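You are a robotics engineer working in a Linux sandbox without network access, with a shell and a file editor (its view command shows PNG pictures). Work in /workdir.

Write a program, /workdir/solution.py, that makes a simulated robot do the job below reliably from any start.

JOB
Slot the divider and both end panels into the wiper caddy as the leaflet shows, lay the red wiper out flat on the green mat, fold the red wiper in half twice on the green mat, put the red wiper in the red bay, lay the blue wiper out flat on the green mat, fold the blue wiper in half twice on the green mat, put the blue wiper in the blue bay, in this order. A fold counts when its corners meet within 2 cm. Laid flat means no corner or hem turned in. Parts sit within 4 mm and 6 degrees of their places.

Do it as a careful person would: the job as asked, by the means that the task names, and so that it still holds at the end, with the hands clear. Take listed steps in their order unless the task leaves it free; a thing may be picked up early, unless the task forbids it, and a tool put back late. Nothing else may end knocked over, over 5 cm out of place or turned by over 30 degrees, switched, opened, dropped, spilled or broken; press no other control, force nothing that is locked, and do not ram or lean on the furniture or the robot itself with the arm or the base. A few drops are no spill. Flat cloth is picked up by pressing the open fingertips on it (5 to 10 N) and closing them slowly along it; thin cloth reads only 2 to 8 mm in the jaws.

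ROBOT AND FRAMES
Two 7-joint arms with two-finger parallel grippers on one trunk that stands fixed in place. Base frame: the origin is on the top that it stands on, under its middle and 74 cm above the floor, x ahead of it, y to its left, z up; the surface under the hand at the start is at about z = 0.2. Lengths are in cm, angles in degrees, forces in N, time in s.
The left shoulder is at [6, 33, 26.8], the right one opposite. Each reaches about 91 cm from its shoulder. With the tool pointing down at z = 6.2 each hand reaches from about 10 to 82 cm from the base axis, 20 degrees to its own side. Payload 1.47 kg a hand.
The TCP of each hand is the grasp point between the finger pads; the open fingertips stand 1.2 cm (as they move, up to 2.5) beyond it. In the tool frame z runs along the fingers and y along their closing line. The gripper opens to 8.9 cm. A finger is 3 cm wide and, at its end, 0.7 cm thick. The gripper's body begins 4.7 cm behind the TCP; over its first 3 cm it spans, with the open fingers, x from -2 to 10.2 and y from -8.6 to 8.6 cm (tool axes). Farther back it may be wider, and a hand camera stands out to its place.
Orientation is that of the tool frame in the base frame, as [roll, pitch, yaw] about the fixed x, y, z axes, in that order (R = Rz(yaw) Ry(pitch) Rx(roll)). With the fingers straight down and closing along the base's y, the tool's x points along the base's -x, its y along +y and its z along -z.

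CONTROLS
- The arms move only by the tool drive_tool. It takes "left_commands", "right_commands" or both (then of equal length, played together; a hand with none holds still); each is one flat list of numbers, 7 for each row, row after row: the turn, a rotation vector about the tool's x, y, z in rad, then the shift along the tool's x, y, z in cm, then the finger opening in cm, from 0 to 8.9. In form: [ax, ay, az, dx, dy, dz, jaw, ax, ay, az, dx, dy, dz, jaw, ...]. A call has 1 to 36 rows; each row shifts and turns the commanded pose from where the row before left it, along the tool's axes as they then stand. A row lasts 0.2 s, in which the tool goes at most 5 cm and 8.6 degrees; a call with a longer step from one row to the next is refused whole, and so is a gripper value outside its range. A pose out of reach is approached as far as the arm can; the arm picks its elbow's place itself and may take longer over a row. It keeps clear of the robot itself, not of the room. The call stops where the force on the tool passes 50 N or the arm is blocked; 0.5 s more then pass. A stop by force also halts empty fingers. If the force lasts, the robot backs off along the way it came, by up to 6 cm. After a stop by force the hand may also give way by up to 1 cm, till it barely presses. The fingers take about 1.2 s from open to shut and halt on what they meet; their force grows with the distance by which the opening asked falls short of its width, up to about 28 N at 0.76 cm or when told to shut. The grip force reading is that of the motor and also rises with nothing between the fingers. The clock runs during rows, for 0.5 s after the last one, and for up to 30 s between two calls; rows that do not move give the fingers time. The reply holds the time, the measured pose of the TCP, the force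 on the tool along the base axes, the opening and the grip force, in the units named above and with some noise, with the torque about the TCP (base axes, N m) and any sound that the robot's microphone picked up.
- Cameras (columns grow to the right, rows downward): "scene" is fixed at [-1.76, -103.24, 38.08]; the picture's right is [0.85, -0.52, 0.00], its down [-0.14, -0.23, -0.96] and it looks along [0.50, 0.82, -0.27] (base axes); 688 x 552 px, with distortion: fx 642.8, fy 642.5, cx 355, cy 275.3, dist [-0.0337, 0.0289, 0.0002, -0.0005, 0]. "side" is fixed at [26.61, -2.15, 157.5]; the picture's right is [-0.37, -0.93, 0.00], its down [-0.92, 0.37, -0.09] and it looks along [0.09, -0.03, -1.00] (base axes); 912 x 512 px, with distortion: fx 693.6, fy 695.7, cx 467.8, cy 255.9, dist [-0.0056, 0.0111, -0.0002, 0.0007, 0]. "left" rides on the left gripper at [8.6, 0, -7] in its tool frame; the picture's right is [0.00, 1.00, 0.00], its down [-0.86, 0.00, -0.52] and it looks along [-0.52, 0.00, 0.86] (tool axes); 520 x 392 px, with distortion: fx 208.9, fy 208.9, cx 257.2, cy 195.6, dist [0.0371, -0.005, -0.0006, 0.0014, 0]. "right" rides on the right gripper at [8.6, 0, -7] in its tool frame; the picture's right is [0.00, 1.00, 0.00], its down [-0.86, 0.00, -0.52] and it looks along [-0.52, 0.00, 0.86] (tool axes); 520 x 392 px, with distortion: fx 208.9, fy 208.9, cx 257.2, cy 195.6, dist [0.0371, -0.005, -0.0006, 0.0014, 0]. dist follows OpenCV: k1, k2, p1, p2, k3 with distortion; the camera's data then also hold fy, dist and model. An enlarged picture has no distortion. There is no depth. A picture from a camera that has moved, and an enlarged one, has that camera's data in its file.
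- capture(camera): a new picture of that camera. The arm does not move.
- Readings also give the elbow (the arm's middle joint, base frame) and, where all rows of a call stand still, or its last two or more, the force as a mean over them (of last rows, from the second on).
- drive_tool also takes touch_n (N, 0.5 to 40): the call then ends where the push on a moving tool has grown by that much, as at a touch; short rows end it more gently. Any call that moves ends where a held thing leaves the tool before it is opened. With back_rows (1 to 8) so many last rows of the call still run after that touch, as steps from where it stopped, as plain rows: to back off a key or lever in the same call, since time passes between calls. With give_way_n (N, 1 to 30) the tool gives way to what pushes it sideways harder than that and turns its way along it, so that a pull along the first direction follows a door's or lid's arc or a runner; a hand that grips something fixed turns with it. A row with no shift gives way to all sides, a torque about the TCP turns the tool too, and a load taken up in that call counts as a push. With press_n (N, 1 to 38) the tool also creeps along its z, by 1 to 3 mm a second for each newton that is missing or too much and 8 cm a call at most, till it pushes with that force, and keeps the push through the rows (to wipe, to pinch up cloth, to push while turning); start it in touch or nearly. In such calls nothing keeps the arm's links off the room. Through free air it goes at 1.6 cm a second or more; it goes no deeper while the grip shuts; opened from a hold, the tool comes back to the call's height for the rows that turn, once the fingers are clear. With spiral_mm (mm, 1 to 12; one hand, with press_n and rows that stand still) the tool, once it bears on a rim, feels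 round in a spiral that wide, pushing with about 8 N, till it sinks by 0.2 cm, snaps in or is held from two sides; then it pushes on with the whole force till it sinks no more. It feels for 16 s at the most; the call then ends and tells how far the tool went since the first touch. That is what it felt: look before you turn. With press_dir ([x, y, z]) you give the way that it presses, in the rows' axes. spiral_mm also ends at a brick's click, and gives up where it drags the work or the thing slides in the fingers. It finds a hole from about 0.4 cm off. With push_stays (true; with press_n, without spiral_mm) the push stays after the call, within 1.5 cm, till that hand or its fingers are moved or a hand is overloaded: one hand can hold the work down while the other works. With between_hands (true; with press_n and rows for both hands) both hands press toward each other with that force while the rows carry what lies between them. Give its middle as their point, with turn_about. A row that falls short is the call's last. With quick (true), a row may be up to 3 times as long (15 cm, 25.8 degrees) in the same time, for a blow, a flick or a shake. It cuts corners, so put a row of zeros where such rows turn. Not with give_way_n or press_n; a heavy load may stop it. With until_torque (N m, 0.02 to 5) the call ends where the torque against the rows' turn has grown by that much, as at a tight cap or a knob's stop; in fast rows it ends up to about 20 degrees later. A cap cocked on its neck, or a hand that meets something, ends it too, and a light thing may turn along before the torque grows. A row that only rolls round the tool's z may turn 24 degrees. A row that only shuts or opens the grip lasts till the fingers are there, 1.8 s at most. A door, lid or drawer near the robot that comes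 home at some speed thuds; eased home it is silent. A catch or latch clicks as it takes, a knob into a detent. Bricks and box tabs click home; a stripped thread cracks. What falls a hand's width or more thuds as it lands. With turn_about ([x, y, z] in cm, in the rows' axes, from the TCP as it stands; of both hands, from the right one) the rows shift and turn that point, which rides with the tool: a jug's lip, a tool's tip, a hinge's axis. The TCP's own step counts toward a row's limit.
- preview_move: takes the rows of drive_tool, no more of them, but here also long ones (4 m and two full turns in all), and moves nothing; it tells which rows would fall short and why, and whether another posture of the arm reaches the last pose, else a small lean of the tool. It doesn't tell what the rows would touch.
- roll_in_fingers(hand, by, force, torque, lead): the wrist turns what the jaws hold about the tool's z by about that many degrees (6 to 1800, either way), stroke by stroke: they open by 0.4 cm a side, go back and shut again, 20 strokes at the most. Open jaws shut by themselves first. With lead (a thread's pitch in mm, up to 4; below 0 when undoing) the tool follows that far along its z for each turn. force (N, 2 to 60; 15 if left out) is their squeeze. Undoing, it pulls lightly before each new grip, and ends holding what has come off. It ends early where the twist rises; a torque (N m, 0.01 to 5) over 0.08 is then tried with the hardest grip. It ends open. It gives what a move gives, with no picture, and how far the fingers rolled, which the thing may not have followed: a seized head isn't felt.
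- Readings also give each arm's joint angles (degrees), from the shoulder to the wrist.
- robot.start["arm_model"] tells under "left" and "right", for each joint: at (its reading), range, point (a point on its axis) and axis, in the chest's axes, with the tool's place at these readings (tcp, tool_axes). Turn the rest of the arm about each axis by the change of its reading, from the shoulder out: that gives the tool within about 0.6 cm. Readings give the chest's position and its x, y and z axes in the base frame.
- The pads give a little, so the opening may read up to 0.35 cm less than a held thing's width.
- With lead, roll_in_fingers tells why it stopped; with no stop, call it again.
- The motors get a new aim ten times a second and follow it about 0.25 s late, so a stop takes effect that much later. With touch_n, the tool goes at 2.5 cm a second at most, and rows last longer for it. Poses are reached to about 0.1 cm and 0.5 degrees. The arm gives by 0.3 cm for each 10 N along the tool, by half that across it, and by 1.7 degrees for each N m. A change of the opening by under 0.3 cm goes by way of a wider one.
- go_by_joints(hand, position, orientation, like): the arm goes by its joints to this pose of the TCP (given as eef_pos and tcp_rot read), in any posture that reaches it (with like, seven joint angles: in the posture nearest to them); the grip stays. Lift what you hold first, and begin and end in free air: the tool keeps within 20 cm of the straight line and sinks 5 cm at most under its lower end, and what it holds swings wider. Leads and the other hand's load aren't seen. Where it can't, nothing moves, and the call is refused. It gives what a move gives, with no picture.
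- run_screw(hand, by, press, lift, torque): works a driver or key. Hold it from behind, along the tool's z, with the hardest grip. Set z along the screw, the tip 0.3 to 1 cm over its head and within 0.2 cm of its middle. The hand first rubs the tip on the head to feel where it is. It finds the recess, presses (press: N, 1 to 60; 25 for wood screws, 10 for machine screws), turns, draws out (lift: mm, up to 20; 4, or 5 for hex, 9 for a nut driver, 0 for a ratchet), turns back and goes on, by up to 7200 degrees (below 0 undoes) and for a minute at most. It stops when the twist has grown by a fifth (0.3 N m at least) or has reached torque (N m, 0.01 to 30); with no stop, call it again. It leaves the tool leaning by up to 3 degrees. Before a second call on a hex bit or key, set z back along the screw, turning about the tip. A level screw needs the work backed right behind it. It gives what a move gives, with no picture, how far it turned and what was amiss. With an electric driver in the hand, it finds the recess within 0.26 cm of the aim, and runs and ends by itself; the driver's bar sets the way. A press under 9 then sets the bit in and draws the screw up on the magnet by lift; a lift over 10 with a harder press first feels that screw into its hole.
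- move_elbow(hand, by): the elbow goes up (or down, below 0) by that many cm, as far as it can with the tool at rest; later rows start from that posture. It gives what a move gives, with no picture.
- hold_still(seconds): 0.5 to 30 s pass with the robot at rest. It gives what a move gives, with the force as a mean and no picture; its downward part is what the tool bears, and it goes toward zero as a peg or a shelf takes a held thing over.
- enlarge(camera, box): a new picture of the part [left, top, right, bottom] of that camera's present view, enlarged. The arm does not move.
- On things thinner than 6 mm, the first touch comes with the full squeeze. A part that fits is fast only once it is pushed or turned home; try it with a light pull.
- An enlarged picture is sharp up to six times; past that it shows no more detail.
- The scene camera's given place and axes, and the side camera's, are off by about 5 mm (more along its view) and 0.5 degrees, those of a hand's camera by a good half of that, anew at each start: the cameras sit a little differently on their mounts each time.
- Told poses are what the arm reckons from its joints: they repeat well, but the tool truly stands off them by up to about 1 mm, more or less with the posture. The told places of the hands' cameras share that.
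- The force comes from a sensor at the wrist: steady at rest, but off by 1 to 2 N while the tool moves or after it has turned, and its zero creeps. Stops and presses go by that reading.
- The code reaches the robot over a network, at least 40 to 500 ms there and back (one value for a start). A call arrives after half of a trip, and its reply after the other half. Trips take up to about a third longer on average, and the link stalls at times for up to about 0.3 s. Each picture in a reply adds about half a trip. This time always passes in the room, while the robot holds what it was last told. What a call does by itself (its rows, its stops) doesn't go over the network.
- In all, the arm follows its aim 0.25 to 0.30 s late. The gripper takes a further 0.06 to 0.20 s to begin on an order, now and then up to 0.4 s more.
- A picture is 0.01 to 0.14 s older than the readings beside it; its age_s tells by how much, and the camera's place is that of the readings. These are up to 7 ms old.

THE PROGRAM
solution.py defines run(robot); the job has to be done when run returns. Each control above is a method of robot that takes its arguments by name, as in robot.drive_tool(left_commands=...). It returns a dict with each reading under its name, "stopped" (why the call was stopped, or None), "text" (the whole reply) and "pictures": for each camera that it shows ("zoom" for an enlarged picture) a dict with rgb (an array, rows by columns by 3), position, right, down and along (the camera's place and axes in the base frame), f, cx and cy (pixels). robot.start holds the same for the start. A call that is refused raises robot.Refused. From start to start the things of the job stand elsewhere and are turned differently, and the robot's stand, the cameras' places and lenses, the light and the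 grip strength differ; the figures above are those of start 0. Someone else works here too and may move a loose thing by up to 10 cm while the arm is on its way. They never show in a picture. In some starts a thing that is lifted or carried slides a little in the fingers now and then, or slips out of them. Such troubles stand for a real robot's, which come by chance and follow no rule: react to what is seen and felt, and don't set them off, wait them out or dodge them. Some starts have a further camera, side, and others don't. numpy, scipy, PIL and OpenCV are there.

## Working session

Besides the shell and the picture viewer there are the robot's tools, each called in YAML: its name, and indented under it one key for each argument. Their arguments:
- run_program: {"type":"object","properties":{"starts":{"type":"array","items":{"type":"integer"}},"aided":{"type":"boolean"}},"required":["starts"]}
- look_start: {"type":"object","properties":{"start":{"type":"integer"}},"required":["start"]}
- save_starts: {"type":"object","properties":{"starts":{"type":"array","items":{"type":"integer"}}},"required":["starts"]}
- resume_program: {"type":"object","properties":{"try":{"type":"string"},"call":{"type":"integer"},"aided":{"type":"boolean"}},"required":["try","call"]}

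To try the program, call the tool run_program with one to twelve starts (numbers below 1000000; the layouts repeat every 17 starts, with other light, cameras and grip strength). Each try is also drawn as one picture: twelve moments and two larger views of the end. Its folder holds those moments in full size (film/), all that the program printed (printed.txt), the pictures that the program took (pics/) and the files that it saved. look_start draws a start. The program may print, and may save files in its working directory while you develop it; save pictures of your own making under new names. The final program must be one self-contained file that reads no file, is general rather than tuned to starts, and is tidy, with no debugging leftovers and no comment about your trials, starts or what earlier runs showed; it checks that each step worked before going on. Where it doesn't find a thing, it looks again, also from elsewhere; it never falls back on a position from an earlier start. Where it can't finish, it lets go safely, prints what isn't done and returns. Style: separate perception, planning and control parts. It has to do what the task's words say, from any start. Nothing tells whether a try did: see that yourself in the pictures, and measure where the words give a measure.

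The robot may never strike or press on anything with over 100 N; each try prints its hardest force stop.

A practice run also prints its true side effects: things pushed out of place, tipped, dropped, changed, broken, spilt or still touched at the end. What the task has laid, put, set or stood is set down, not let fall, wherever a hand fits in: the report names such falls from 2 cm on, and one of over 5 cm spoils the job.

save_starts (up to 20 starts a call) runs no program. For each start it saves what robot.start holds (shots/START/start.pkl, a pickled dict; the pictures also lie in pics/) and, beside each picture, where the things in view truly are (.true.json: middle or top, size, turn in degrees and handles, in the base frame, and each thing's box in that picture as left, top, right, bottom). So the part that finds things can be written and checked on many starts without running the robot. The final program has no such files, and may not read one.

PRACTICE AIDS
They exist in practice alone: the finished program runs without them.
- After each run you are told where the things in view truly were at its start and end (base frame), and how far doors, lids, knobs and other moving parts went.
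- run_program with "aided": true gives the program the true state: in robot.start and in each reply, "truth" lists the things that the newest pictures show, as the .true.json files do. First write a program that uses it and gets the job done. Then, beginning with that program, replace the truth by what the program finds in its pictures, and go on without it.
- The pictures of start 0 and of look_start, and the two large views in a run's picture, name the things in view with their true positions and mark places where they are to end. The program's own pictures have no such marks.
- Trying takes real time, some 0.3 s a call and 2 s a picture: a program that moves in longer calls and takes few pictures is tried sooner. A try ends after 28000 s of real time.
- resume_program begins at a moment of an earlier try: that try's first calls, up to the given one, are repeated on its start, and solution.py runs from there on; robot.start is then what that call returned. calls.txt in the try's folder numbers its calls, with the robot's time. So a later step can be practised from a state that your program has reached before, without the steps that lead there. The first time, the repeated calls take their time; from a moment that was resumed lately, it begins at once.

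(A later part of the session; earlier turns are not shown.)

```bash
cd /workdir && cat src/z_dev.py; cat exp/f4.py; cat tools/mk.sh
```

```text
# ---- development harness
import builtins, pickle, time, traceback
np.set_printoptions(precision=2, suppress=True, linewidth=200)
_log = open('log.txt', 'w'); DATA = []; STATE = {}; CALLS = []
def log(*a): builtins.print('%6.1f' % STATE['job'].rig.reply['t'] if 'job' in STATE else '', *a, file=_log, flush=True)
def r1(v): return np.round(np.asarray(v, float), 1).tolist()
def r2(v): return np.round(np.asarray(v, float), 2).tolist()
def true(name):
    T = STATE.get('truth') or []
    return [t for t in (T['things'] if isinstance(T, dict) else T) if t['name'] == name]
def tc(colour):
    t = true(colour + ' wiper')
    return np.array(t[0]['own_corners']) if t else None
def tcs(colour):
    t = true(colour + ' wiper')
    if not t: return 'unseen'
    C = np.array(t[0]['own_corners']); D = norm(C[:, None] - C)
    return f"TRUE {r1(C)} open {t[0]['lies_open']} top {t[0]['top_z']} sides {r1([D[i, (i + 1) % 4] for i in range(4)])} max {D.max():.1f}"
class Spy:
    def __init__(s, robot): s.r = robot; s.start = robot.start; s.Refused = robot.Refused; s.n = 0
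    def __getattr__(s, k):
        def f(**kw):
            r = getattr(s.r, k)(**kw)
            if k in ('capture', 'enlarge'):
                STATE['truth'] = r.get('truth'); p = next(iter(r['pictures'].values())); s.n += 1
                rig = STATE['job'].rig
                DATA.append(dict(n=s.n, hand=kw['camera'], tag=STATE.get('tag'), t=rig.reply['t'], at={h: rig.at[h].copy() for h in HANDS}, err=rig.errors.get(kw['camera']), truth=r.get('truth'),
                                 pic={**p, 'rgb': cv2.imencode('.jpg', p['rgb'][..., ::-1], [1, 95, cv2.IMWRITE_JPEG_SAMPLING_FACTOR, cv2.IMWRITE_JPEG_SAMPLING_FACTOR_444])[1]}))
            elif k == 'preview_move':
                if 'fall short' in r['text']: log('      preview:', r['text'][:120].replace('\n', ' '))
            else:
                if k == 'drive_tool': CALLS.append((STATE.get('tag'), {a: b for a, b in kw.items() if 'commands' not in a}, {a: b for a, b in r.items() if a not in ('pictures', 'truth', 'text')}))
                x = [l for l in r['text'].split('\n') if not l.startswith(('t:', 'left_', 'right_', 'chest', 'left joints', 'right joints', 'truth', 'head pan', 'stops so far')) and 'changed by as much' not in l]
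                if x: log('      !', ' | '.join(x)[:220])
            return r
        return f
def traced(cls, name, after=None):
    f = getattr(cls, name)
    def g(self, *a, **k):
        old = STATE.get('tag'); STATE['tag'] = name if cls is Job else old
        if cls is Job and not after: log('>', name, *[x for x in a if isinstance(x, (str, int, float))])
        try: r = f(self, *a, **k)
        except Trouble as e: log('  TROUBLE in', name, e); raise
        finally: STATE['tag'] = old
        if after: log(' ', name, after(self, a, r))
        return r
    setattr(cls, name, g)
def _see(self, a, o):
    s = read_sheet(o); C = tc(a[0]); d = lambda c: r1(norm(C[:, :2] - c.point).min()) if C is not None else '?'
    DATA[-1]['outline'] = o.points; DATA[-1]['colour'] = a[0]; DATA[-1]['trail'] = self.table.trail
    return (f"#{DATA[-1]['n']} {DATA[-1]['hand'][0]} cover {s.cover:.3f} dent {r1(s.dents)} size {r1(s.size)} short {r1(norm(s.shortfall).max())} open {s.open} flat {s.flat} mat {self.table.on_mat(o)} whole {o.whole}\n         {tcs(a[0])}")
def _ins(self, a, p):
    T = true('caddy ' + p.kind)
    if not T: return f'{p.score:.2f}'
    k = min(T, key=lambda t: norm(np.array(t['centre'][:2]) - p.frame.origin))
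    return f"#{DATA[-1]['n']} {a[0]} {p.score:.2f} err {r2(Frame(np.array(k['centre'][:2]), k['yaw']).into(p.frame.origin))} {wrap(p.frame.angle - k['yaw'], 180):.1f} yaw {a[2]:.0f}"
traced(Job, 'survey', lambda s, a, r: f"{r2(s.table.caddy.origin)} {s.table.caddy.angle:.2f} {({h: r2(e) for h, e in s.rig.errors.items()})}")
traced(Job, 'look_over_mat', lambda s, a, r: f"{r1(s.table.mat.frame.origin)} {s.table.mat.frame.angle:.1f} room {s.table.spot()[1]:.1f} spot {r1(s.table.spot()[0].origin)} {[(p.kind, r2(p.score), r1(p.frame.origin)) for p in s.loose]}")
traced(Job, 'see_wiper', _see); traced(Job, 'inspect', _ins)
traced(Job, 'plan_transfer', lambda s, a, r: r and f"{r[0]} {r[1]} pick {r1(r[2][:4])} place {r1(r[3][-1][:4])}")
_mp = measure_panel
def measure_panel(view, panel):
    r = STATE['mp'] = _mp(view, panel); return r
def _seated(s, a, r):
    g = seated(s.table, *a); m = STATE['mp']; T = true('caddy ' + a[0]); C = true('wiper caddy')
    k = min(T, key=lambda t: norm(np.array(t['centre'][:2]) - g.frame.origin)) if T else None
    return f"#{DATA[-1]['n']} {r} score {m.score:.2f} off {r2(m.frame.origin - g.frame.origin)} {m.frame.angle - g.frame.angle:.1f} caddy {r2(s.table.caddy.origin)} {s.table.caddy.angle:.1f} TRUE {C and (C[0]['centre'], C[0]['yaw'])} {k and (k['centre'], k['yaw'], k['tilt'])}"
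traced(Job, 'is_seated', _seated)
traced(Rig, 'slot_panel', lambda s, a, r: f"{r} {r2(s.at[a[0]][2] - a[1][-1][2] - 1)}")
traced(Job, 'landed_end', lambda s, a, r: f"#{DATA[-1]['n']} {r1(r.origin)} {r.angle:.1f} {tcs(a[0])}")
def _dist(c):
    C = tc(STATE['colour']); return r1(norm(C[:, :2] - c.point).min()) if C is not None else '?'
traced(Job, 'plan_spread', lambda s, a, r: f"{r1(a[0].point)} {r1(a[1].point)} off {_dist(a[0])} {_dist(a[1])} ang {a[0].angle:.0f} {a[1].angle:.0f} " + (f"hem {a[2]} turn {r[0].frame.angle:.0f} lean {r[1][0][2]} land {r[1][0][0]:.1f} end {r[1][-1][0]:.1f} w {[p.width for p in r[0].pinches.values()]} yaws {r1(list(r[0].yaws.values()))}" if r else 'NONE'))
for _n in ('insert', 'clear_round', 'draw_out', 'spread', 'slide_sheet', 'flatten', 'fold_once', 'fold_again', 'stow', 'let_go'): traced(Job, _n)
traced(Rig, 'empty_handed', lambda s, a, r: ' '.join(f"{h[0]} {'MISS' if h in r else 'ok'} {s.opening(h):.2f};" for h in a[0]))
traced(Rig, 'tauten', lambda s, a, r: f"{r:.1f} gap {norm(s.at['left'][:2] - s.at['right'][:2]):.1f}")
_wk = Job.workable
def _workable(s, grips, paths):
    r = _wk(s, grips, paths)
    if not r and STATE.get('verbose', 1): log('      unworkable', r1(min(clearance({h: ([grips[h]] + paths[h])[k] for h in HANDS}) for k in range(1 + len(paths['left'])))), [(h[0], k, 'L' * int(not s.table.roomy(p, caddy=False)) + 'R' * int(not s.table.roomy(p)) + 'T' * int(twist(h, p) >= 174), r1(p[:4])) for h in HANDS for k, p in enumerate([grips[h], *paths[h]]) if not s.table.roomy(p) or twist(h, p) >= 174][:2])
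    return r
Job.workable = _workable
def peek(label, at=None, half=14):
    job = STATE['job']; rig = job.rig; v = View(rig.robot.start['pictures']['scene']); old = STATE.get('tag'); STATE['tag'] = label
    at = np.mean([rig.at[h][:3] for h in HANDS], 0) - [0, 0, 3] if at is None else np.array(at, float)
    u, w = v.project(at); r = half * v.focal[0] / norm(at - v.eye); u = np.clip(u, r, 687 - r); w = np.clip(w, .8 * r, 551 - .8 * r)
    rig.robot.enlarge(camera='scene', box=[int(u - r), int(w - .8 * r), int(u + r), int(w + .8 * r)]); STATE['tag'] = old
    log('   peek', label, f"#{DATA[-1]['n']}", tcs(STATE['colour']))
def handpeek(label, h):
    old = STATE.get('tag'); STATE['tag'] = label; STATE['job'].rig.view(h, [150, 140, 370, 306]); STATE['tag'] = old
    log('   peek', label, f"#{DATA[-1]['n']}", tcs(STATE['colour']))
STARTS = {1257.18: 0, 1232.08: 1, 1211.96: 2, 1226.53: 3, 1345.01: 4, 1314.85: 5, 1108.65: 6, 1046.91: 7, 1377.31: 8, 929.67: 9, 1156.95: 10, 1314.57: 11, 1606.28: 12, 1325.99: 13, 1399.92: 14, 1312.35: 15, 1419.73: 16, 1679.01: 17, 1322.64: 18, 1720.66: 19, 1134.21: 20, 1384.76: 21, 1345.09: 22, 1609.22: 23, 1734.38: 24, 1341.41: 25, 1318.41: 26, 1402.23: 27, 1306.52: 28, 1126.08: 29, 1153.59: 30, 1371.22: 31, 1175.08: 32, 1373.84: 33}
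def start_number(job):
    P = job.rig.robot.start['pictures']; return STARTS.get(round(P['scene']['f'] + P['scene']['position'][0] * 7 + P['left']['f'] * 3, 2), 0)
T0 = time.time()
def run(robot):
    job = STATE['job'] = Job(Spy(robot)); t0 = time.time()
    try: experiment(job)
    except Exception: log(traceback.format_exc())
    log('end; real', round(time.time() - t0))
    pickle.dump(DATA, open('data.pkl', 'wb')); pickle.dump(CALLS, open('calls.pkl', 'wb'))
class Probed(Exception): pass
def gaps(colour):
    C = tc(colour)
    if C is None: return '?'
    D = norm(C[:, None] - C); return f"GAPS {r1(sorted(D[np.triu_indices(4, 1)]))}"
def staged(rig, hold, near, steps):
    def poses(n, f, down):
        out = {}
        for h in HANDS:
            a, b, roll = n if h == near else f
            out[h] = hold.pose(h, hold.frame, (a + b) / 2, TIP_ON_CLOTH, -roll, b - a)
            if down: out[h][2] = rig.at[h][2]
        return out
    rig.touch_down(poses(*steps[0][:2], False), steps[0][3])
    for n, f, rows, force in steps[1:]:
        if n[0] == n[1]: handpeek('before_shut', near)
        rig.move(poses(n, f, True), rows=rows, press_n=force)
    if rig.empty_handed(HANDS): raise Trouble('missed')
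_take = Job.take_end
def take_end(self, hold):
    rig = self.rig
    log('   hold', hold.frame.angle.__round__(), {h: (r1(p.place), p.splay, p.layered, round(hold.yaws[h])) for h, p in hold.pinches.items()}, 'clear', r1(clearance(hold.grips())))
    if STATE['fold'] == 1: return _take(self, hold)
    near = max(HANDS, key=lambda h: hold.pinches[h].layered); d = END_PINCH[1]; F = (.8, 4.8, 0); S = (4.8, 4.8, 0); v = STATE['v']
    steps = {'V1': [((-.7, 4.8, -4), F, 0, 5), ((.9, 6.4, -4), F, 5, 5), ((.9, 6.4, 1.5), F, 4, 7), ((3.0, 5.6, 1.5), (2.8, 4.8, 0), 9, 7), ((4.8, 4.8, 2), S, 10, 7)],
             'V2': [((.6, 4.8, 0), F, 0, 7), ((2.8, 4.8, 0), (2.8, 4.8, 0), 9, 7), ((4.8, 4.8, 0), S, 9, 7)],
             'V3': [((-.6, 4.8, 3.2), F, 0, 7), ((2.4, 4.8, 5), (2.8, 4.8, 0), 12, 7), ((4.8, 4.8, 6), S, 10, 7)],
             'V5': [((-.8, 3.8, 4.5), F, 0, 9), ((1.6, 4.2, 6), (2.8, 4.8, 0), 12, 9), ((4.4, 4.4, 6), S, 10, 7)]}[v]
    staged(rig, hold, near, [((n[0] - d, n[1] - d, n[2]), (f[0] - d, f[1] - d, f[2]), r, F) for n, f, r, F in steps])
    rig.shift(HANDS, z=8.0, speed=2.0); rig.shift(HANDS, rows=2)
    old, STATE['tag'] = STATE['tag'], 'lifted'; rig.view(near, [130, 120, 390, 316]); STATE['tag'] = old
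    C = tc(STATE['colour'])
    if C is not None:
        C = C[np.argsort(norm(C[:, :2] - rig.at[near][:2]))[:2]]
        log('  LIFT', v, f"#{DATA[-1]['n']}", 'hem', r2(rig.opening(near)), 'spine', r2(rig.opening(OTHER[near])), 'corners', r1(np.c_[hold.frame.into(C[:, :2]), C[:, 2]]), 'gap', r1(norm(C[0] - C[1])))
    if STATE.get('probe'):
        rig.move(hold.paths(hold.frame, [(2.0, 3.4)]), speed=1.5)
        rig.smooth_out(hold.outward(hold.frame), 4.4)
        raise Probed()
Job.take_end = take_end
_hang = Job.hang
def hang(self, hold, *a):
    _hang(self, hold, *a)
    if STATE.get('fold') == 2: peek('hang', np.mean([self.rig.at[h][:3] for h in HANDS], 0) - [0, 0, 13], 20)
Job.hang = hang
_mv = Rig.move
def _move(s, paths, *a, **k):
    r = _mv(s, paths, *a, **k)
    if STATE.get('tag') == 'stow' and k.get('speed') in (2.0, 1.2):
        h = next(iter(paths)); handpeek('stow_h', h); log('     ', gaps(STATE['colour']))
        if k.get('speed') == 2.0 and 'turn' not in k: peek('stow_s', s.at[h][:3] - [0, 0, 8], 11)
    return r
Rig.move = _move
def closeup(job, colour, o, label):
    STATE['tag'] = label; v = job.rig.look(job.table, o.middle, 26 if label != 'fold1' else 30, job.table.mat.frame.angle + np.arange(0, 360, 90)); STATE['tag'] = None
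    log('RESULT', label, STATE['v'], f"#{DATA[-1]['n']}", gaps(colour), 'box', r1(sorted(cv2.minAreaRect(np.float32(o.points))[1])), 'area', round(o.area), tcs(colour))
def late(limit): return time.time() - T0 > limit
def one(job, colour, v, probes):
    global STRIP, STRIP_INSET, END_SPLAYS
    STATE['fold'] = 0; STATE['v'] = v; STRIP = 1.2 if v == 'V2' else 0.0
    sheet = job.flatten(colour, 16)
    STATE['fold'] = 1; first = job.fold_once(colour, sheet); o = job.see_wiper(colour); closeup(job, colour, o, 'fold1')
    STATE['fold'] = 2
    for k, w in enumerate([*probes, v]):
        STATE['v'], STATE['probe'] = w, k < len(probes)
        STRIP_INSET, END_SPLAYS = (1.7, ((18.0, 6.0), (18.0, 12.0), (14.0, 15.0))) if w == 'V2' else (2.1, ((12.0, 12.0), (16.0, 9.0), (8.0, 17.0), (15.0, 15.0), (4.0, 21.0)))
        try: end = job.fold_again(colour, o, along(first.angle))
        except Probed: pass
        o = job.see_wiper(colour)
        if STATE['probe']: log('RESULT probe', w, f"#{DATA[-1]['n']}", gaps(colour), tcs(colour))
    closeup(job, colour, o, 'fold2')
    job.stow(colour, o, along(end.angle))
    STATE['tag'] = 'bay'; job.rig.look(job.table, job.table.caddy.out([BAY_AT[colour], 0]), 28); log('RESULT bay', BAY_WAY[0], f"#{DATA[-1]['n']}", gaps(colour), tcs(colour))
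def experiment(job):
    global BAY_WAY
    n = [0, 1, 2, 3, 4, 5, 6, 7, 9, 12, 14, 16].index(start_number(job))
    job.retry(job.survey); job.assemble(); job.look_over_mat()
    for k, colour in enumerate(('red', 'blue')):
        if late(1250): return
        STATE['colour'] = colour
        v = ['V1', 'V2', 'V3'][(n + k) % 3]
        probes = {'V1': ['V3', 'V5'], 'V2': ['V5', 'V1'], 'V3': ['V1', 'V5']}[v] if (n + k) % 2 else []
        if (n // 3 + k) % 2: BAY_WAY = ((-7.0, 23.0), (-7.0, 16.0), (-5.0, 13.0), (2.0, 8.0), (4.6, 6.0), (4.0, 4.9))
        else: BAY_WAY = ((-13.0, 23.0), (-12.0, 16.0), (-4.0, 12.0), (2.0, 9.0), (4.6, 6.5), (4.0, 4.9))
        log('VARIANT', colour, v, probes, BAY_WAY[0])
        for attempt in range(2):
            try: one(job, colour, v, probes); break
            except Trouble as e:
                log('  GIVEN UP', e); job.let_go()
                if late(1500): return
_see2 = Job.see_wiper
def see_wiper(self, colour):
    if late(2350) and STATE.get('fold') == 0: raise TimeoutError
    return _see2(self, colour)
Job.see_wiper = see_wiper
cd /workdir; cat src/[a-h]_*.py src/z_dev.py exp/$1.py > solution.py; cat src/[a-h]_*.py > /tmp/m.py; python -c "
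import ast,sys; ast.parse(open('solution.py').read()); sys.path.insert(0,'/tmp'); import m; print('ok')"; date
```

```bash
cd /workdir && cat src/b_view.py && cat tools/mock.py tools/mockf.sh
```

```text
# ---------------------------------------------------------------- perception: pictures

class View:
    """One picture with its camera, corrected by the camera's mounting error."""

    def __init__(self, picture, hand=None, error=None):
        self.picture, self.hand = picture, hand
        self.rgb = np.asarray(picture["rgb"], np.float32)
        self.focal = np.array([picture["f"], picture.get("fy", picture["f"])], float)
        self.centre = np.array([picture["cx"], picture["cy"]], float)
        self.lens = np.array(picture.get("dist", [0.0] * 5), float)
        self.correct(np.zeros(6) if error is None else error)

    def correct(self, error):
        told = np.array([self.picture[k] for k in ("right", "down", "along")], float)
        told = Rotation.from_matrix(told).as_matrix()
        self.axes = Rotation.from_rotvec(error[3:], degrees=True).as_matrix() @ told
        self.eye = np.array(self.picture["position"], float) + error[:3] @ told

    def project(self, points):
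        c = (points - self.eye) @ self.axes.T
        depth = np.maximum(c[..., 2], 1e-3)
        x, y = np.clip(c[..., 0] / depth, -1.8, 1.8), np.clip(c[..., 1] / depth, -1.8, 1.8)
        k1, k2, p1, p2, k3 = self.lens
        r = x * x + y * y
        gain = 1 + r * (k1 + r * (k2 + r * k3))
        bent = np.stack([x * gain + 2 * p1 * x * y + p2 * (r + 2 * x * x),
                         y * gain + p1 * (r + 2 * y * y) + 2 * p2 * x * y], -1)
        return bent * self.focal + self.centre

    def rays(self, pixels):
        """Pixels as directions in the camera's own axes, at depth 1."""
        matrix = np.array([[self.focal[0], 0, self.centre[0]], [0, self.focal[1], self.centre[1]], [0, 0, 1]])
        flat = cv2.undistortPoints(np.asarray(pixels, float).reshape(-1, 1, 2), matrix, self.lens)
        return lift(flat.reshape(-1, 2), 1.0)

    def hit(self, rays, z):
        d = rays @ self.axes
        return self.eye[:2] + d[:, :2] * ((z - self.eye[2]) / np.minimum(d[:, 2], -0.05))[:, None]

    def ground(self, pixels, z):
        return self.hit(self.rays(pixels), z)

    def sample(self, image, pixels):
        flat = np.float32(pixels).reshape(-1, 2)
        padded = np.concatenate([flat, np.zeros((-len(flat) % 512, 2), np.float32)]).reshape(-1, 512, 2)
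        values = cv2.remap(image, padded, None, cv2.INTER_LINEAR, borderMode=cv2.BORDER_REPLICATE)
        values = values.reshape(-1, *image.shape[2:])[:len(flat)]
        return values.reshape(*pixels.shape[:-1], *image.shape[2:])

    def shows(self, points, margin=2):
        """Which points are in the picture and not behind the open fingers."""
        uv = self.project(points)
        rows, columns = self.rgb.shape[:2]
        c = (points - self.eye) @ self.axes.T
        x, y = np.abs(c[..., 0]) / np.maximum(c[..., 2], 1e-3), c[..., 1] / np.maximum(c[..., 2], 1e-3)
        free = (y < 0.12) | ((y < 0.7) & (x < 0.36)) | ((y < 0.5) & (x > 0.6 + y))
        return ((uv.min(-1) >= margin) & (uv[..., 0] < columns - margin) & (uv[..., 1] < rows - margin)
                & (free | (self.hand is None)))

    def box_round(self, outline, margin=14):
        """The part of the picture that holds an outline, shaped like the whole."""
        pixels, size = self.project(lift(outline.points, 0.5)), np.array(self.rgb.shape[1::-1], float)
        half = size * min(0.5, ((np.ptp(pixels, axis=0) / 2 + margin) / size).max())
        middle = np.clip((pixels.min(0) + pixels.max(0)) / 2, half, size - half)
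        return [int(v) for v in (*(middle - half), *(middle + half))]

    def tint(self, colour):
        """How much each pixel leans to a colour, whatever its brightness."""
        smooth = cv2.GaussianBlur(self.rgb, (0, 0), 0.8)
        r, g, b = np.moveaxis(smooth, -1, 0)
        lead = {"red": r - np.maximum(g, b), "blue": b - np.maximum(r, g) / 2 - r / 2,
                "green": g - np.maximum(r, b) / 2 - r / 2}[colour]
        return lead / (r + g + b + 30)


def is_usable(picture):
    grey = np.asarray(picture["rgb"]).min(-1)
    return 10 < np.median(grey) < 215


def blobs(mask, least):
    found, _ = cv2.findContours(np.uint8(mask), cv2.RETR_EXTERNAL, cv2.CHAIN_APPROX_NONE)
    return [c[:, 0].astype(float) for c in found if cv2.contourArea(c) >= least]


def area_of(outline):
    return abs(cv2.contourArea(np.float32(outline)))


def step_offsets(profiles, offsets):
    """Where each profile falls most steeply, and by how much."""
    fall = ndimage.gaussian_filter1d(-np.gradient(profiles, axis=1), 1.0, axis=1)
    k = np.clip(fall.argmax(1), 1, len(offsets) - 2)
    rows = np.arange(len(k))
    a, b, c = fall[rows, k - 1], fall[rows, k], fall[rows, k + 1]
    shift = np.clip(0.5 * (a - c) / np.minimum(a - 2 * b + c, -1e-9), -1, 1)
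    return offsets[k] + shift * (offsets[1] - offsets[0]), b


# ---------------------------------------------------------------- perception: caddy, mat, leaflet

TINT_LEAST = {"red": 0.11, "blue": 0.075, "green": 0.035}


def label_sightings(view, colour):
    """Middle, area and turn of each patch of a colour that has the shape of a bay label."""
    found = []
    for blob in blobs(view.tint(colour) > TINT_LEAST[colour], 150):
        hull = cv2.convexHull(np.float32(view.ground(blob, CADDY_FLOOR)))[:, 0]
        middle, size, turn = cv2.minAreaRect(hull)
        if 7 < min(size) and max(size) < 15.5 and area_of(hull) > 0.8 * size[0] * size[1]:
            found.append((np.array(middle), size[0] * size[1], turn))
    return found


def find_caddy(view):
    """The caddy's frame (x from the red to the blue bay) from its two labels, or None."""
    pairs = [(abs(norm(blue - red) - SLOT_PITCH) - (a + b) / 100, red, blue)
             for (red, a, _), (blue, b, _) in itertools.product(*(label_sightings(view, c) for c in BAY_AT))
             if abs(norm(blue - red) - SLOT_PITCH) < 2.5]
    if not pairs:
        return None
    _, red, blue = min(pairs, key=lambda pair: pair[0])
    return Frame((red + blue) / 2, float(heading(blue - red)))


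def follow_caddy(view, caddy, colour):
    """The caddy's frame from one label, given where it stood before."""
    expected = caddy.out([BAY_AT[colour], 0.0])
    middle, _, turn = min(label_sightings(view, colour), key=lambda seen: norm(seen[0] - expected),
                          default=(None, 0, 0))
    if middle is None or norm(middle - expected) > 14:
        raise Trouble(f"the label of the {colour} bay is not in sight")
    if norm(middle - expected) > 1.0:
        angle = caddy.angle + wrap(turn - caddy.angle, 90)
        caddy = Frame(middle - BAY_AT[colour] * along(angle), angle)
    return caddy


def label_edges(view, caddy, reach, colours):
    """Rays to the labels' edges: (rays, axis of the caddy, where the edge lies on that axis)."""
    offsets = np.linspace(-reach, reach, 31)
    edges = []
    for colour in colours:
        tint, middle = view.tint(colour) * (view.rgb.sum(-1) + 30), np.array([BAY_AT[colour], 0.0])
        for axis, sign in itertools.product((0, 1), (-1, 1)):
            outward, lengthwise = np.eye(2)[axis] * sign, np.eye(2)[1 - axis]
            stations = np.linspace(-0.8, 0.8, 12)[:, None] * LABEL_HALF * lengthwise
            stations = stations + middle + outward * LABEL_HALF
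            points = lift(caddy.out(stations[:, None] + offsets[:, None] * outward), CADDY_FLOOR)
            shift, strength = step_offsets(view.sample(tint, view.project(points)), offsets)
            found = lift(caddy.out(stations + shift[:, None] * outward), CADDY_FLOOR)
            sight = view.eye + (found - view.eye) * (view.eye[2] - CADDY_RIM) / (view.eye[2] - CADDY_FLOOR)
            clear = np.abs(caddy.into(sight[:, :2])[:, 1]) < CADDY_HALF[1] - 0.8
            good = view.shows(points).all(1) & clear & (strength > 0.4 * strength.max()) & (strength > 1)
            if good.sum() >= 4:
                edges.append((view.rays(view.project(found[good])), axis, stations[0, axis]))
    return edges


def fit_caddy(views, caddy, colours=tuple(BAY_AT), hands=()):
    """Fit the caddy's frame, and the mounting errors of these hands' cameras, to the labels' edges."""
    x = np.concatenate([caddy.origin, [caddy.angle, 0.0], np.zeros(6 * len(hands))])

    def apply(x):
        for view in views:
            if view.hand in hands:
                k = 4 + 6 * hands.index(view.hand)
                view.correct(x[k:k + 6])
        return Frame(x[:2], x[2])

    def misfit(x, edges):
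        frame, parts = apply(x), [x[4:] / 0.3, x[3:4] / 0.05, (x[:3] - before) / 3.0]
        for view, found in zip(views, edges):
            scatter = 0.002 * norm(view.eye - lift(caddy.origin, 0))
            for rays, axis, at in found:
                local = frame.into(view.hit(rays, CADDY_FLOOR))[:, axis]
                outward = np.sign(at if axis else abs(at) - SLOT_PITCH / 2) * (1 if axis else np.sign(at))
                parts.append((local - at - outward * x[3]) / scatter)
        return np.concatenate(parts)

    for reach in (1.5, 0.7, 0.5):
        frame, before = apply(x), x[:3]
        edges = [label_edges(view, frame, reach, colours) for view in views]
        if sum(len(found) for found in edges) < (5 if hands else 3):
            raise Trouble("the caddy's labels are not in sight")
        x = optimize.least_squares(misfit, x, args=(edges,), loss="soft_l1").x
    return apply(x), {hand: x[4 + 6 * k:10 + 6 * k] for k, hand in enumerate(hands)}
import sys,os,importlib.util; sys.path.insert(0,'/workdir/tools')
from common import *
from scipy.spatial.transform import Rotation as R
os.makedirs('/tmp/mock',exist_ok=True); os.chdir('/tmp/mock')
spec=importlib.util.spec_from_file_location('sol','/workdir/solution.py'); S=importlib.util.module_from_spec(spec); sys.modules['sol']=S; spec.loader.exec_module(S)
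class Mock:
    class Refused(Exception): pass
    def __init__(s,i):
        s.start=start(i); s.T=truth(i); s.t=0; s.p={h:np.array(s.start[h+'_eef_pos']) for h in S.HANDS}; s.R={h:R.from_euler('xyz',s.start[h+'_tcp_rot'],degrees=True) for h in S.HANDS}
        s.j={h:8.9 for h in S.HANDS}; s.stage={'red':0,'blue':0}; s.cad=np.array(s.get('wiper caddy')[0]['centre'][:2]); s.cloth={}; s.held=None
        for c in s.stage: m=np.array(s.get(c+' wiper')[0]['centre'][:2]); s.cloth[c]=m+np.array([[8,-9],[8,-2],[5,5],[-2,9],[-7,2],[-4,-6],[1,-9]])
    def get(s,n): return [t for t in s.T if t['name']==n]
    def reply(s,stop=None):
        r={'t':s.t,'stopped':stop,'text':'t: ','pictures':{}}
        for h in S.HANDS: r.update({h+'_eef_pos':s.p[h].tolist(),h+'_tcp_rot':s.R[h].as_euler('xyz',degrees=True).tolist(),h+'_opening':max(s.j[h],.22),h+'_force':[0,0,0],h+'_moment':[0,0,0],h+'_grip_force':1})
        return r
    def drive_tool(s,**k):
        for h in S.HANDS:
            if h+'_commands' in k:
                rows=np.reshape(k[h+'_commands'],(-1,7)); assert 1<=len(rows)<=36; q=3 if k.get('quick') else 1
                for r in rows:
                    assert np.linalg.norm(r[3:6])<=5*q and np.degrees(np.linalg.norm(r[:3]))<=8.6*q,r
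                    s.p[h]=s.p[h]+s.R[h].apply(r[3:6]); s.R[h]=s.R[h]*R.from_rotvec(r[:3])
                    if s.j[h]>0 and r[6]==0 and s.p[h][2]>4: s.held=min([t for t in s.T if t['name'].startswith('caddy ')],key=lambda t:np.linalg.norm(t['centre'][:2]-s.p[h][:2]))
                    if s.held and s.j[h]==0 and r[6]>0: (s.held.update(centre=[s.p[h][0],s.cad[1],3],yaw=90,foot_top_z=[.6,0]) if abs(s.p[h][1]-s.cad[1])<9 else s.held.update(centre=[s.p[h][0],s.p[h][1],3],yaw=float(S.heading(s.R[h].apply([1,0,0]))))); s.held=None
                    s.j[h]=r[6]
        s.t+=.2*len(rows)+.6; return s.reply()
    def preview_move(s,**k): return {'text':'every row is in reach'}
    def pic(s,h,f,cx,cy):
        ax=s.R[h].apply([[0,1,0],[-.857,0,-.515],[-.515,0,.857]]); o=s.p[h]+s.R[h].apply([8.6,0,-7]); im=np.full((392,520,3),110,np.uint8)
        def poly(P,z,col):
            P=np.array(P,float); P=P if P.shape[1]==3 else S.lift(P,z); P=np.concatenate([np.linspace(a,b,20) for a,b in zip(P,np.roll(P,-1,0))]); c=(P-o)@ax.T; c[:,2]=np.maximum(c[:,2],1)
            cv2.fillPoly(im,[np.int32(np.clip(c[:,:2]/c[:,2:]*f+[cx,cy],-9000,9000)*16)],col,cv2.LINE_AA,4)
        Q=np.array([[-1,-1],[1,-1],[1,1],[-1,1]]); poly(s.cad+[5.8,22]+Q*[25.8,32.5],.2,(55,90,60)); poly(s.cad+Q*[19.5,9.3],.6,(125,125,125))
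        poly(s.cad+[-8.9,0]+Q*[5.5,6.5],.6,(170,60,50)); poly(s.cad+[8.9,0]+Q*[5.5,6.5],.6,(55,90,150))
        L=s.get('wiper caddy leaflet')[0]; F=S.Frame(np.array(L['centre'][:2]),L['yaw']%180-90); poly(S.lift(F.out(Q*[9.6,21]),[.2,20,20,.2]),0,(200,190,170))
        for t in s.T:
            if t['name'].startswith('caddy '):
                F=S.Frame(np.array(t['centre'][:2]),t['yaw']); z=t['foot_top_z'][0]; H=t['size'][2]; poly(F.out(Q*[7.5,1.4]),z+.25,(190,190,190)); poly(S.lift(F.out(Q*[8.9,0]),[z,z,z+H,z+H]),0,(90,90,90)); poly(F.out(Q*[8.9,.15]),z+H,(230,230,230))
        for c,col in (('red',(170,60,55)),('blue',(55,90,150))): poly(s.cloth[c],.45,col)
        return dict(rgb=im,position=o,right=ax[0],down=ax[1],along=ax[2],f=f,cx=cx,cy=cy)
    def capture(s,camera): return {'pictures':{camera:s.pic(camera,209,257,196)}}
    def enlarge(s,camera,box):
        if camera=='scene': camera='left'
        k=520/(box[2]-box[0]); return {'pictures':{'zoom':s.pic(camera,209*k,(257-box[0])*k,(196-box[1])*k)}}
M=Mock(int(sys.argv[1])); Q=np.array([[-1,-1],[1,-1],[1,1],[-1,1.]])
def hook(name,fn,before=False):
    if not hasattr(S.Job,name): return
    f=getattr(S.Job,name)
    def g(self,*a,**k):
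        if before: fn(self,a,None)
        r=f(self,*a,**k)
        if not before: fn(self,a,r)
        return r
    setattr(S.Job,name,g)
def setc(c,P): M.cloth[c]=P; M.last=c
sp=lambda j:j.table.spot()[0]
hook('draw_out',lambda j,a,r:setc(a[0],j.table.mat.frame.out([[15,0],[8.5,-25],[15,-37],[21.5,-25]])))
def spr(j,a,r):
    n=M.stage[a[0]]; M.stage[a[0]]+=1
    setc(a[0],sp(j).out([[[-9,0],[9,-18],[9,18]],Q*[12.5,13.75]+[-4,0],Q*13.75+[-3,0],Q*13.75][min(n,3) if n!=1 else 1]))
hook('spread',spr)
hook('slide_sheet',lambda j,a,r:setc(a[0],M.cloth[a[0]]+[a[2],0]))
hook('landed_end',lambda j,a,r:setc(a[0],a[2].out((Q+[1,0])*[7,a[3]/2])),True)
hook('fold_once',lambda j,a,r:setc(a[0],r.out((Q+[1,0])*[6.9,13.75])))
hook('fold_again',lambda j,a,r:setc(a[0],r.out((Q+[1,0])*[6.9,6.9])))
S.run(M); print(open('log.txt').read())
for s in "$@"; do echo "== $s"; python tools/mock.py $s | awk '/> flatten/{f=1} /> fold_once/{f=0} !(f && /unworkable/)' | sed -n '/VARIANT/,$p' | cut -c1-170 | grep -E "TROUBLE|Error|hold|RESULT|unwork|end;|File|GIVEN|> (fold|stow)" | sed -E 's/ +/ /g; s/, /,/g' | head -${N:-22}; done
```

```bash
cd /workdir && cat src/c_things.py | sed -n 1,190p; cat tools/states.py tools/so.py tools/dv.py tools/seq.sh tools/cl.sh
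```

```text
@dataclass
class Mat:
    """The free part of the mat, in a frame at its near left corner: x away from the robot, y to the left."""
    frame: Frame
    foot: tuple

    def depth(self, y):
        """How far the mat is free before the leaflet's foot."""
        point, direction = self.foot
        return point[0] + (y - point[1]) * direction[0] / direction[1]


def find_mat(views, caddy):
    """The mat's near and left edges and the foot of the leaflet, left of the caddy."""
    xs, ys = np.arange(-32, 26, 0.2), np.arange(CADDY_HALF[1] + 1, 70, 0.2)
    grid = caddy.out(np.stack(np.meshgrid(xs, ys, indexing="ij"), -1))
    points = lift(grid, MAT_TOP)
    green, seen = np.full(grid.shape[:2], -1.0), np.zeros(grid.shape[:2], bool)
    for view in views:
        shown = view.shows(points)
        green = np.where(shown & ~seen, view.sample(view.tint("green"), view.project(points)), green)
        seen |= shown
    level = np.percentile(green[40:190, 20:190], 70)
    if level < TINT_LEAST["green"]:
        raise Trouble("the green mat is not in sight")
    parts, count = ndimage.label(ndimage.binary_opening(green > 0.55 * level, iterations=3))
    mat = np.isin(parts, 1 + np.flatnonzero(np.bincount(parts[40:230, 20:190].ravel(), minlength=count + 1)[1:] > 400))
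    inside = ndimage.binary_erosion(seen, iterations=3)

    def border(cells):
        cells = [cell for cell in cells if mat[cell] and inside[cell]]
        if len(cells) < 25:
            raise Trouble("an edge of the green mat is not in sight")
        found = np.array([grid[cell] for cell in cells])
        lines = [(a, unit(b - a)) for a, b in itertools.combinations(found[::max(1, len(found) // 25)], 2)]
        near = max((np.abs((found - p) @ across(d)) < 0.3 for p, d in lines), key=np.sum)
        return fit_line(found[near])

    columns = np.flatnonzero(mat.sum(0) > 60)[15:-15]
    rows = np.flatnonzero(mat.sum(1) > 100)[8:-8]
    near = border([(mat[:, j].argmax(), j) for j in columns])
    far = border([(len(xs) - 1 - mat[::-1, j].argmax(), j) for j in columns])
    left = border([(i, len(ys) - 1 - mat[i, ::-1].argmax()) for i in rows])
    if abs(near[1] @ left[1]) > 0.04 or abs(near[1] @ across(far[1])) > 0.25:
        raise Trouble("the edges of the green mat do not fit together")
    frame = Frame(crossing(near, left), caddy.angle + wrap(heading(near[1]) - 90 - caddy.angle, 180))
    return Mat(frame, (frame.into(far[0]), far[1] @ frame.axes.T))


# ---------------------------------------------------------------- perception: panels

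@dataclass
class Panel:
    kind: str
    frame: Frame
    floor: float = MAT_TOP
    score: float = 0.0

    @property
    def top(self):
        return self.floor + PANEL_HEIGHT[self.kind]

    def ridge(self):
        """Points along its upper edge."""
        return lift(self.frame.out([[u, 0.0] for u in np.linspace(-PANEL_HALF, PANEL_HALF, 25)]), self.top)

    def distance(self, other):
        return norm(self.ridge()[:, None, :2] - other.ridge()[:, :2]).min()


def panel_edges(kind):
    """Points on a panel's edges, with the edges' directions and numbers, in the panel's own frame."""
    (a, b), height, sole = FOOT_HALF, PANEL_HEIGHT[kind], 0.25
    lines = [((-a, b, sole), (a, b, sole), 20), ((-a, -b, sole), (a, -b, sole), 20),
             ((-8.3, 0, height), (8.3, 0, height), 20),
             ((a, -b, sole), (a, b, sole), 6), ((-a, -b, sole), (-a, b, sole), 6),
             ((PANEL_HALF, 0, 0.8), (PANEL_HALF, 0, height - 0.6), 6),
             ((-PANEL_HALF, 0, 0.8), (-PANEL_HALF, 0, height - 0.6), 6)]
    points, directions, numbers = [], [], []
    for k, (start, end, count) in enumerate(lines):
        start, end = np.array(start, float), np.array(end, float)
        points += [start + (end - start) * (i + 0.5) / count for i in range(count)]
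        directions += [unit(end - start)] * count
        numbers += [k] * count
    return np.array(points), np.array(directions), np.array(numbers)


class EdgeMap:
    """How strongly a picture changes across each direction."""

    def __init__(self, view, blur):
        self.view = view
        image = np.log(cv2.GaussianBlur(view.rgb, (0, 0), 0.7) + 25)
        image = np.dstack([image.mean(-1), 2.0 * (image[..., 1] - (image[..., 0] + image[..., 2]) / 2)])
        gx, gy = (cv2.Sobel(image, cv2.CV_32F, *order, scale=0.125) for order in ((1, 0), (0, 1)))
        xx, xy, yy = (gx * gx).sum(-1), (gx * gy).sum(-1), (gy * gy).sum(-1)
        weight = 1 / (xx + yy + 0.04 ** 2)
        self.field = cv2.GaussianBlur(np.dstack([(yy - xx) * weight, -2 * xy * weight]), (0, 0), blur)

    def support(self, points, directions):
        """From -1 to 1: whether the picture has an edge at these points that runs in these directions."""
        pixels = self.view.project(points)
        d = unit(self.view.project(points + 0.3 * directions) - pixels)
        f = self.view.sample(self.field, pixels)
        return f[..., 0] * (d[..., 0] ** 2 - d[..., 1] ** 2) + f[..., 1] * 2 * d[..., 0] * d[..., 1]


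def panel_scores(maps, kind, places, floor):
    """How well a panel at each [x, y, angle] explains the pictures' edges."""
    local, local_directions, numbers = panel_edges(kind)
    u = along(places[:, 2])[:, None]

    def turned(v):
        return lift(v[:, :1] * u + v[:, 1:2] * across(u), v[:, 2])

    points, directions = turned(local) + lift(places[:, None, :2], floor), turned(local_directions)
    member = np.float32(numbers[:, None] == np.arange(7))
    total, count = 0.0, 0.0
    for edges in maps:
        view = edges.view
        side = ((view.eye[:2] - places[:, :2]) * across(u[:, 0])).sum(-1)[:, None]
        hidden = ((side * local[:, 1] < 0)
                  & (np.abs(side) * PANEL_HEIGHT[kind] > np.abs(local[:, 1]) * (view.eye[2] - PANEL_HEIGHT[kind])))
        weight = view.shows(points) & ~hidden
        total = total + (edges.support(points, directions) * weight) @ member
        count = count + np.float32(weight) @ member
    edge = total / (count + 0.15 * member.sum(0))
    foot = (total[:, 0] + total[:, 1]) / (count[:, 0] + count[:, 1] + 6)
    long_edges = np.minimum(foot, edge[:, 2]) + (foot + edge[:, 2]) / 2
    return (long_edges + 0.8 * edge[:, 3:5].mean(1) + 0.4 * edge[:, 5:].mean(1)) / 3.2


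def refine_panel(maps, kind, place, floor, reach):
    """The best fitting place near a guess, by a search that narrows."""
    steps = np.array(list(itertools.product((-1, -0.5, 0, 0.5, 1), repeat=3)))
    for scale in reach:
        u = along(place[2])
        shift = steps[:, :1] * 1.5 * u + steps[:, 1:2] * 0.7 * across(u)
        places = place + scale * np.concatenate([shift, steps[:, 2:] * 5], 1)
        scores = panel_scores(maps, kind, places, floor)
        place = places[scores.argmax()]
    return Panel(kind, Frame(place[:2], place[2]), floor, float(scores.max()))


def measure_panel(view, panel):
    """A panel's exact place from a close picture, given roughly where it is."""
    for blur, reach in ((2.0, (0.7,)), (0.8, (0.35, 0.15, 0.06))):
        place = np.append(panel.frame.origin, panel.frame.angle)
        panel = refine_panel([EdgeMap(view, blur)], panel.kind, place, panel.floor, reach)
    return panel


def panel_guesses(view, kind, floor):
    """Places of a panel of which a straight stretch in the picture would be the top or a foot's edge."""
    grey = np.uint8(np.clip(100 * np.log(view.rgb[..., [0, 2]].mean(-1) / 25 + 1), 0, 255))
    segments = cv2.createLineSegmentDetector().detect(grey)[0]
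    guesses = [np.zeros((0, 3))]
    if segments is not None:
        for z, offsets in ((floor + PANEL_HEIGHT[kind], (0.0,)), (floor + 0.25, (-FOOT_HALF[1], FOOT_HALF[1]))):
            for a, b in view.ground(segments.reshape(-1, 2), z).reshape(-1, 2, 2):
                length, u = norm(b - a), unit(b - a)
                if 5 < length < 20:
                    slack = max(0.5, PANEL_HALF - length / 2)
                    for shift, offset in itertools.product(np.linspace(-slack, slack, 1 + 2 * int(slack + 0.5)), offsets):
                        guesses.append([[*((a + b) / 2 + shift * u + offset * across(u)), heading(u)]])
    return np.concatenate(guesses)


def find_panels(views, allowed):
    """The standing panels in the pictures, best first; `allowed` tells where one may stand."""
    coarse, fine = [EdgeMap(view, 1.3) for view in views], [EdgeMap(view, 0.7) for view in views]
    found = []
    for kind in PANEL_HEIGHT:
        places = np.concatenate([panel_guesses(view, kind, MAT_TOP) for view in views])
        places = places[allowed(places[:, :2])]
        scores = panel_scores(coarse, kind, places, MAT_TOP) if len(places) else np.zeros(0)
        for _ in range(min(8, len(places))):
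            best = places[scores.argmax()]
            offset = Frame(best[:2], best[2]).into(places[:, :2])
            scores[(np.abs(offset) < [4, 0.7]).all(1) & (np.abs(wrap(places[:, 2] - best[2], 180)) < 8)] = -9
            panel = refine_panel(coarse, kind, best, MAT_TOP, (1.0,))
            found.append(refine_panel(fine, kind, np.append(panel.frame.origin, panel.frame.angle), MAT_TOP, (0.5, 0.2)))
    kept = []
    for panel in sorted(found, key=lambda p: -p.score):
        spine = panel.frame.out([[u, 0] for u in range(-7, 8)])
        if panel.score > 0.3 and not any((np.abs(k.frame.into(spine)) < [8.0, 2.3]).all(1).any() for k in kept):
            kept.append(panel)
    return kept
import sys,re,glob,os; sys.path[:0]=['/workdir/tools','/tmp']
from dv import *
def states(prefixes):
    out=[]
    for p in prefixes:
        for d in dirs(p):
            if not os.path.exists(d+'/data.pkl'): continue
            D={e['n']:e for e in pickle.load(open(d+'/data.pkl','rb')) if e.get('outline') is not None}
            last=None; act=None; prev=None
            for l in open(d+'/log.txt'):
                k=re.search(r'see_wiper #(\d+)',l)
                if k and int(k[1]) in D:
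                    e=D[int(k[1])]; T=e['truth'] or []; T=T['things'] if isinstance(T,dict) else T
                    t=[t for t in T if t['name']==e.get('colour','red')+' wiper']
                    s=dict(run=os.path.basename(d),n=e['n'],e=e,act=act,prev=prev,C=np.array(t[0]['own_corners']) if t else None,o=m.Outline(e['outline']),open=t[0]['lies_open'] if t else None,top=t[0]['top_z'] if t else None)
                    if prev is not None: prev['next']=s
                    out.append(s); prev=s; act=('same',)
                elif '> draw_out' in l: act=('K',)
                elif '> slide_sheet' in l: act=('S',float(l.split()[-1]) if re.match(r'-?\d',l.split()[-1]) else 0)
                elif '> fold' in l or '> stow' in l: act=('F',)
                elif '> flatten' in l: act=('start',)
                elif 'plan_spread' in l and 'NONE' not in l:
                    k=re.search(r'off ([\d.]+) ([\d.]+).*hem (\w+)',l)
                    if k: act=('H' if k[3]=='True' else 'D',float(k[1]),float(k[2]),l.strip())
                elif 'TROUBLE' in l and act: act=('T',)+act
    return out
def crop(s,label='',px=11,half=22):
    e=s['e']; pic=dict(e['pic']); 
    if pic['rgb'].ndim<3: pic['rgb']=cv2.imdecode(pic['rgb'],1)[...,::-1].copy()
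    v=m.View(pic,e['hand'],e['err']); c=s['o'].middle; g=np.arange(-half,half,1/px)
    X,Y=np.meshgrid(-g,-g,indexing='ij'); P=np.stack([X+c[0],Y+c[1],0*X+.6],-1); uv=v.project(P).astype('f4')
    im=cv2.remap(pic['rgb'],uv,None,cv2.INTER_LINEAR); im=np.uint8(255*(im/255)**.75)
    f=lambda p:(int((c[1]-p[1]+half)*px),int((c[0]-p[0]+half)*px))
    if s['C'] is not None and not os.environ.get('RAW'):
        for k,p in enumerate(s['C']): cv2.circle(im,f(p),3,(255,255,0),-1); cv2.putText(im,str(k),(f(p)[0]+5,f(p)[1]),0,.55,(255,255,0),1)
    cv2.putText(im,f"{s['run'][1:3]}s{s['run'].split('start')[1]}#{s['n']} {label}",(3,18),0,.6,(255,255,0),2); return im
# outlines of stored states, with the present perception
import sys; sys.path[:0]=['/workdir/tools','/tmp']
import pickle,numpy as np,cv2,re
def outline(m,s):
    e=s['e']; pic=dict(e['pic']); pic['rgb']=cv2.imdecode(pic['rgb'],1)[...,::-1].copy() if pic['rgb'].ndim<3 else pic['rgb']
    v=m.View(pic,e['hand'],e['err']); c=np.median(e['outline'],0)
    return m.find_wiper(v,e.get('colour','red'),lambda xy:m.norm(xy-c)<10)
import sys,glob,os; sys.path[:0]=['/workdir/tools','/tmp']
from common import *
import m
def load(d):
    D=pickle.load(open(d+'/data.pkl','rb'))
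    for e in D: e['pic']['rgb']=cv2.imdecode(e['pic']['rgb'],1)[...,::-1].copy()
    return D
def view(e): return m.View(e['pic'],e['hand'] if e['hand'] in m.HANDS else None,e['err'])
def dirs(p): return [p] if p.startswith('/') else sorted(glob.glob(f'/workdir/runs/{p}*'),key=lambda d:(os.path.basename(d)[:3],int(d.split('start')[-1])))
def draw(e,label):
    im=e['pic']['rgb'].copy(); v=view(e); T=e['truth'] or []; T=T['things'] if isinstance(T,dict) else T
    if e.get('outline') is not None and not os.environ.get('RAW'):
        for c in m.Outline(e['outline']).corners(): cv2.circle(im,tuple(int(a) for a in v.project(m.lift(c.point,.45))),7,(255,255,255),1)
    for t in T:
        if 'own_corners' in t and not os.environ.get('RAW'):
            for k,c in enumerate(t['own_corners']):
                p=tuple(int(a) for a in v.project(np.array(c))); cv2.circle(im,p,2,(255,255,0),-1); cv2.putText(im,str(k),(p[0]+4,p[1]),0,.45,(255,255,0),1)
    cv2.putText(im,f"{label}#{e['n']}{e['hand'][0]} {e['tag']}",(3,20),0,.7,(255,255,0),2); return im
if __name__=='__main__':
    # dv.py cols width run:selector ...   selector = tags or numbers, comma separated
    ims=[]
    for a in sys.argv[3:]:
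        p,sel=a.split(':'); sel=sel.split(',')
        for d in dirs(p):
            if os.path.exists(d+'/data.pkl'): ims+=[draw(e,d.split('start')[-1][-6:]) for e in load(d) if str(e['n']) in sel or e['tag'] in sel or any('-' in s and int(s.split('-')[0])<=e['n']<=int(s.split('-')[1]) for s in sel)]
    print(len(ims)); sheet(ims,int(sys.argv[1]),'/workdir/v/a.png',int(sys.argv[2]))
# seq.sh prefix starts...: one line per start of the flattening sequence
p=$1; shift
for s in "$@"; do echo "== $s"; sed -n '/VARIANT/,$p' runs/${p}_start$s/log.txt | grep -E "see_wiper|plan_spread.*hem|> slide_sheet|> draw_out|TROUBLE|> fold_|> stow|GIVEN|^ *[0-9.]+ end;" | sed -E 's/ +see_wiper #([0-9]+) . cover/ #\1/; s/ short / s/; s/ open.*//; s/ +plan_spread \[[^]]*\] \[[^]]*\]/ P/; s/ turn.*//; s/^ *[0-9.]+//; s/TROUBLE in/!/; s/, /,/g; s/ ang [0-9]+ [0-9]+//; s/ size //; s/ dent //; s/hem True/H/; s/hem False/D/; s/> slide_sheet [a-z]+ (-?[0-9]\.[0-9])[0-9]*/SL\1/; s/> draw_out [a-z]+/KITE/; s/^ *//' | awk '/^#/{ if ($2+0<0.8) print $1, substr($2,1,4); else print; next} {print}' | cut -c1-56 | tr '\n' ';'; echo; done
# cl.sh run...: cloth part of the log, compact
for r in "$@"; do echo "== $r"; sed -n '/VARIANT/,$p' /workdir/runs/$r/log.txt | grep -vE "^\s+(File|~|\^|try|return|self|raise|r =|for |if |STATE|job|_hang|rig|grips)|unworkable|Traceback|^$|<run_path>|NONE$|> (spread|flatten|let_go)" | sed -E 's/empty_handed level/EH/; s/ whole True//; s/ sides .*//; s/see_wiper/see/; s/ yaws.*//; s/ w \[.*//' | awk '/^ +TRUE/{printf "  %s", $0; next}{printf "\n%s", substr($0,1,'${W:-210}')}' | sed -E 's/ +TRUE/ T/; s/, /,/g'; echo; done
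```

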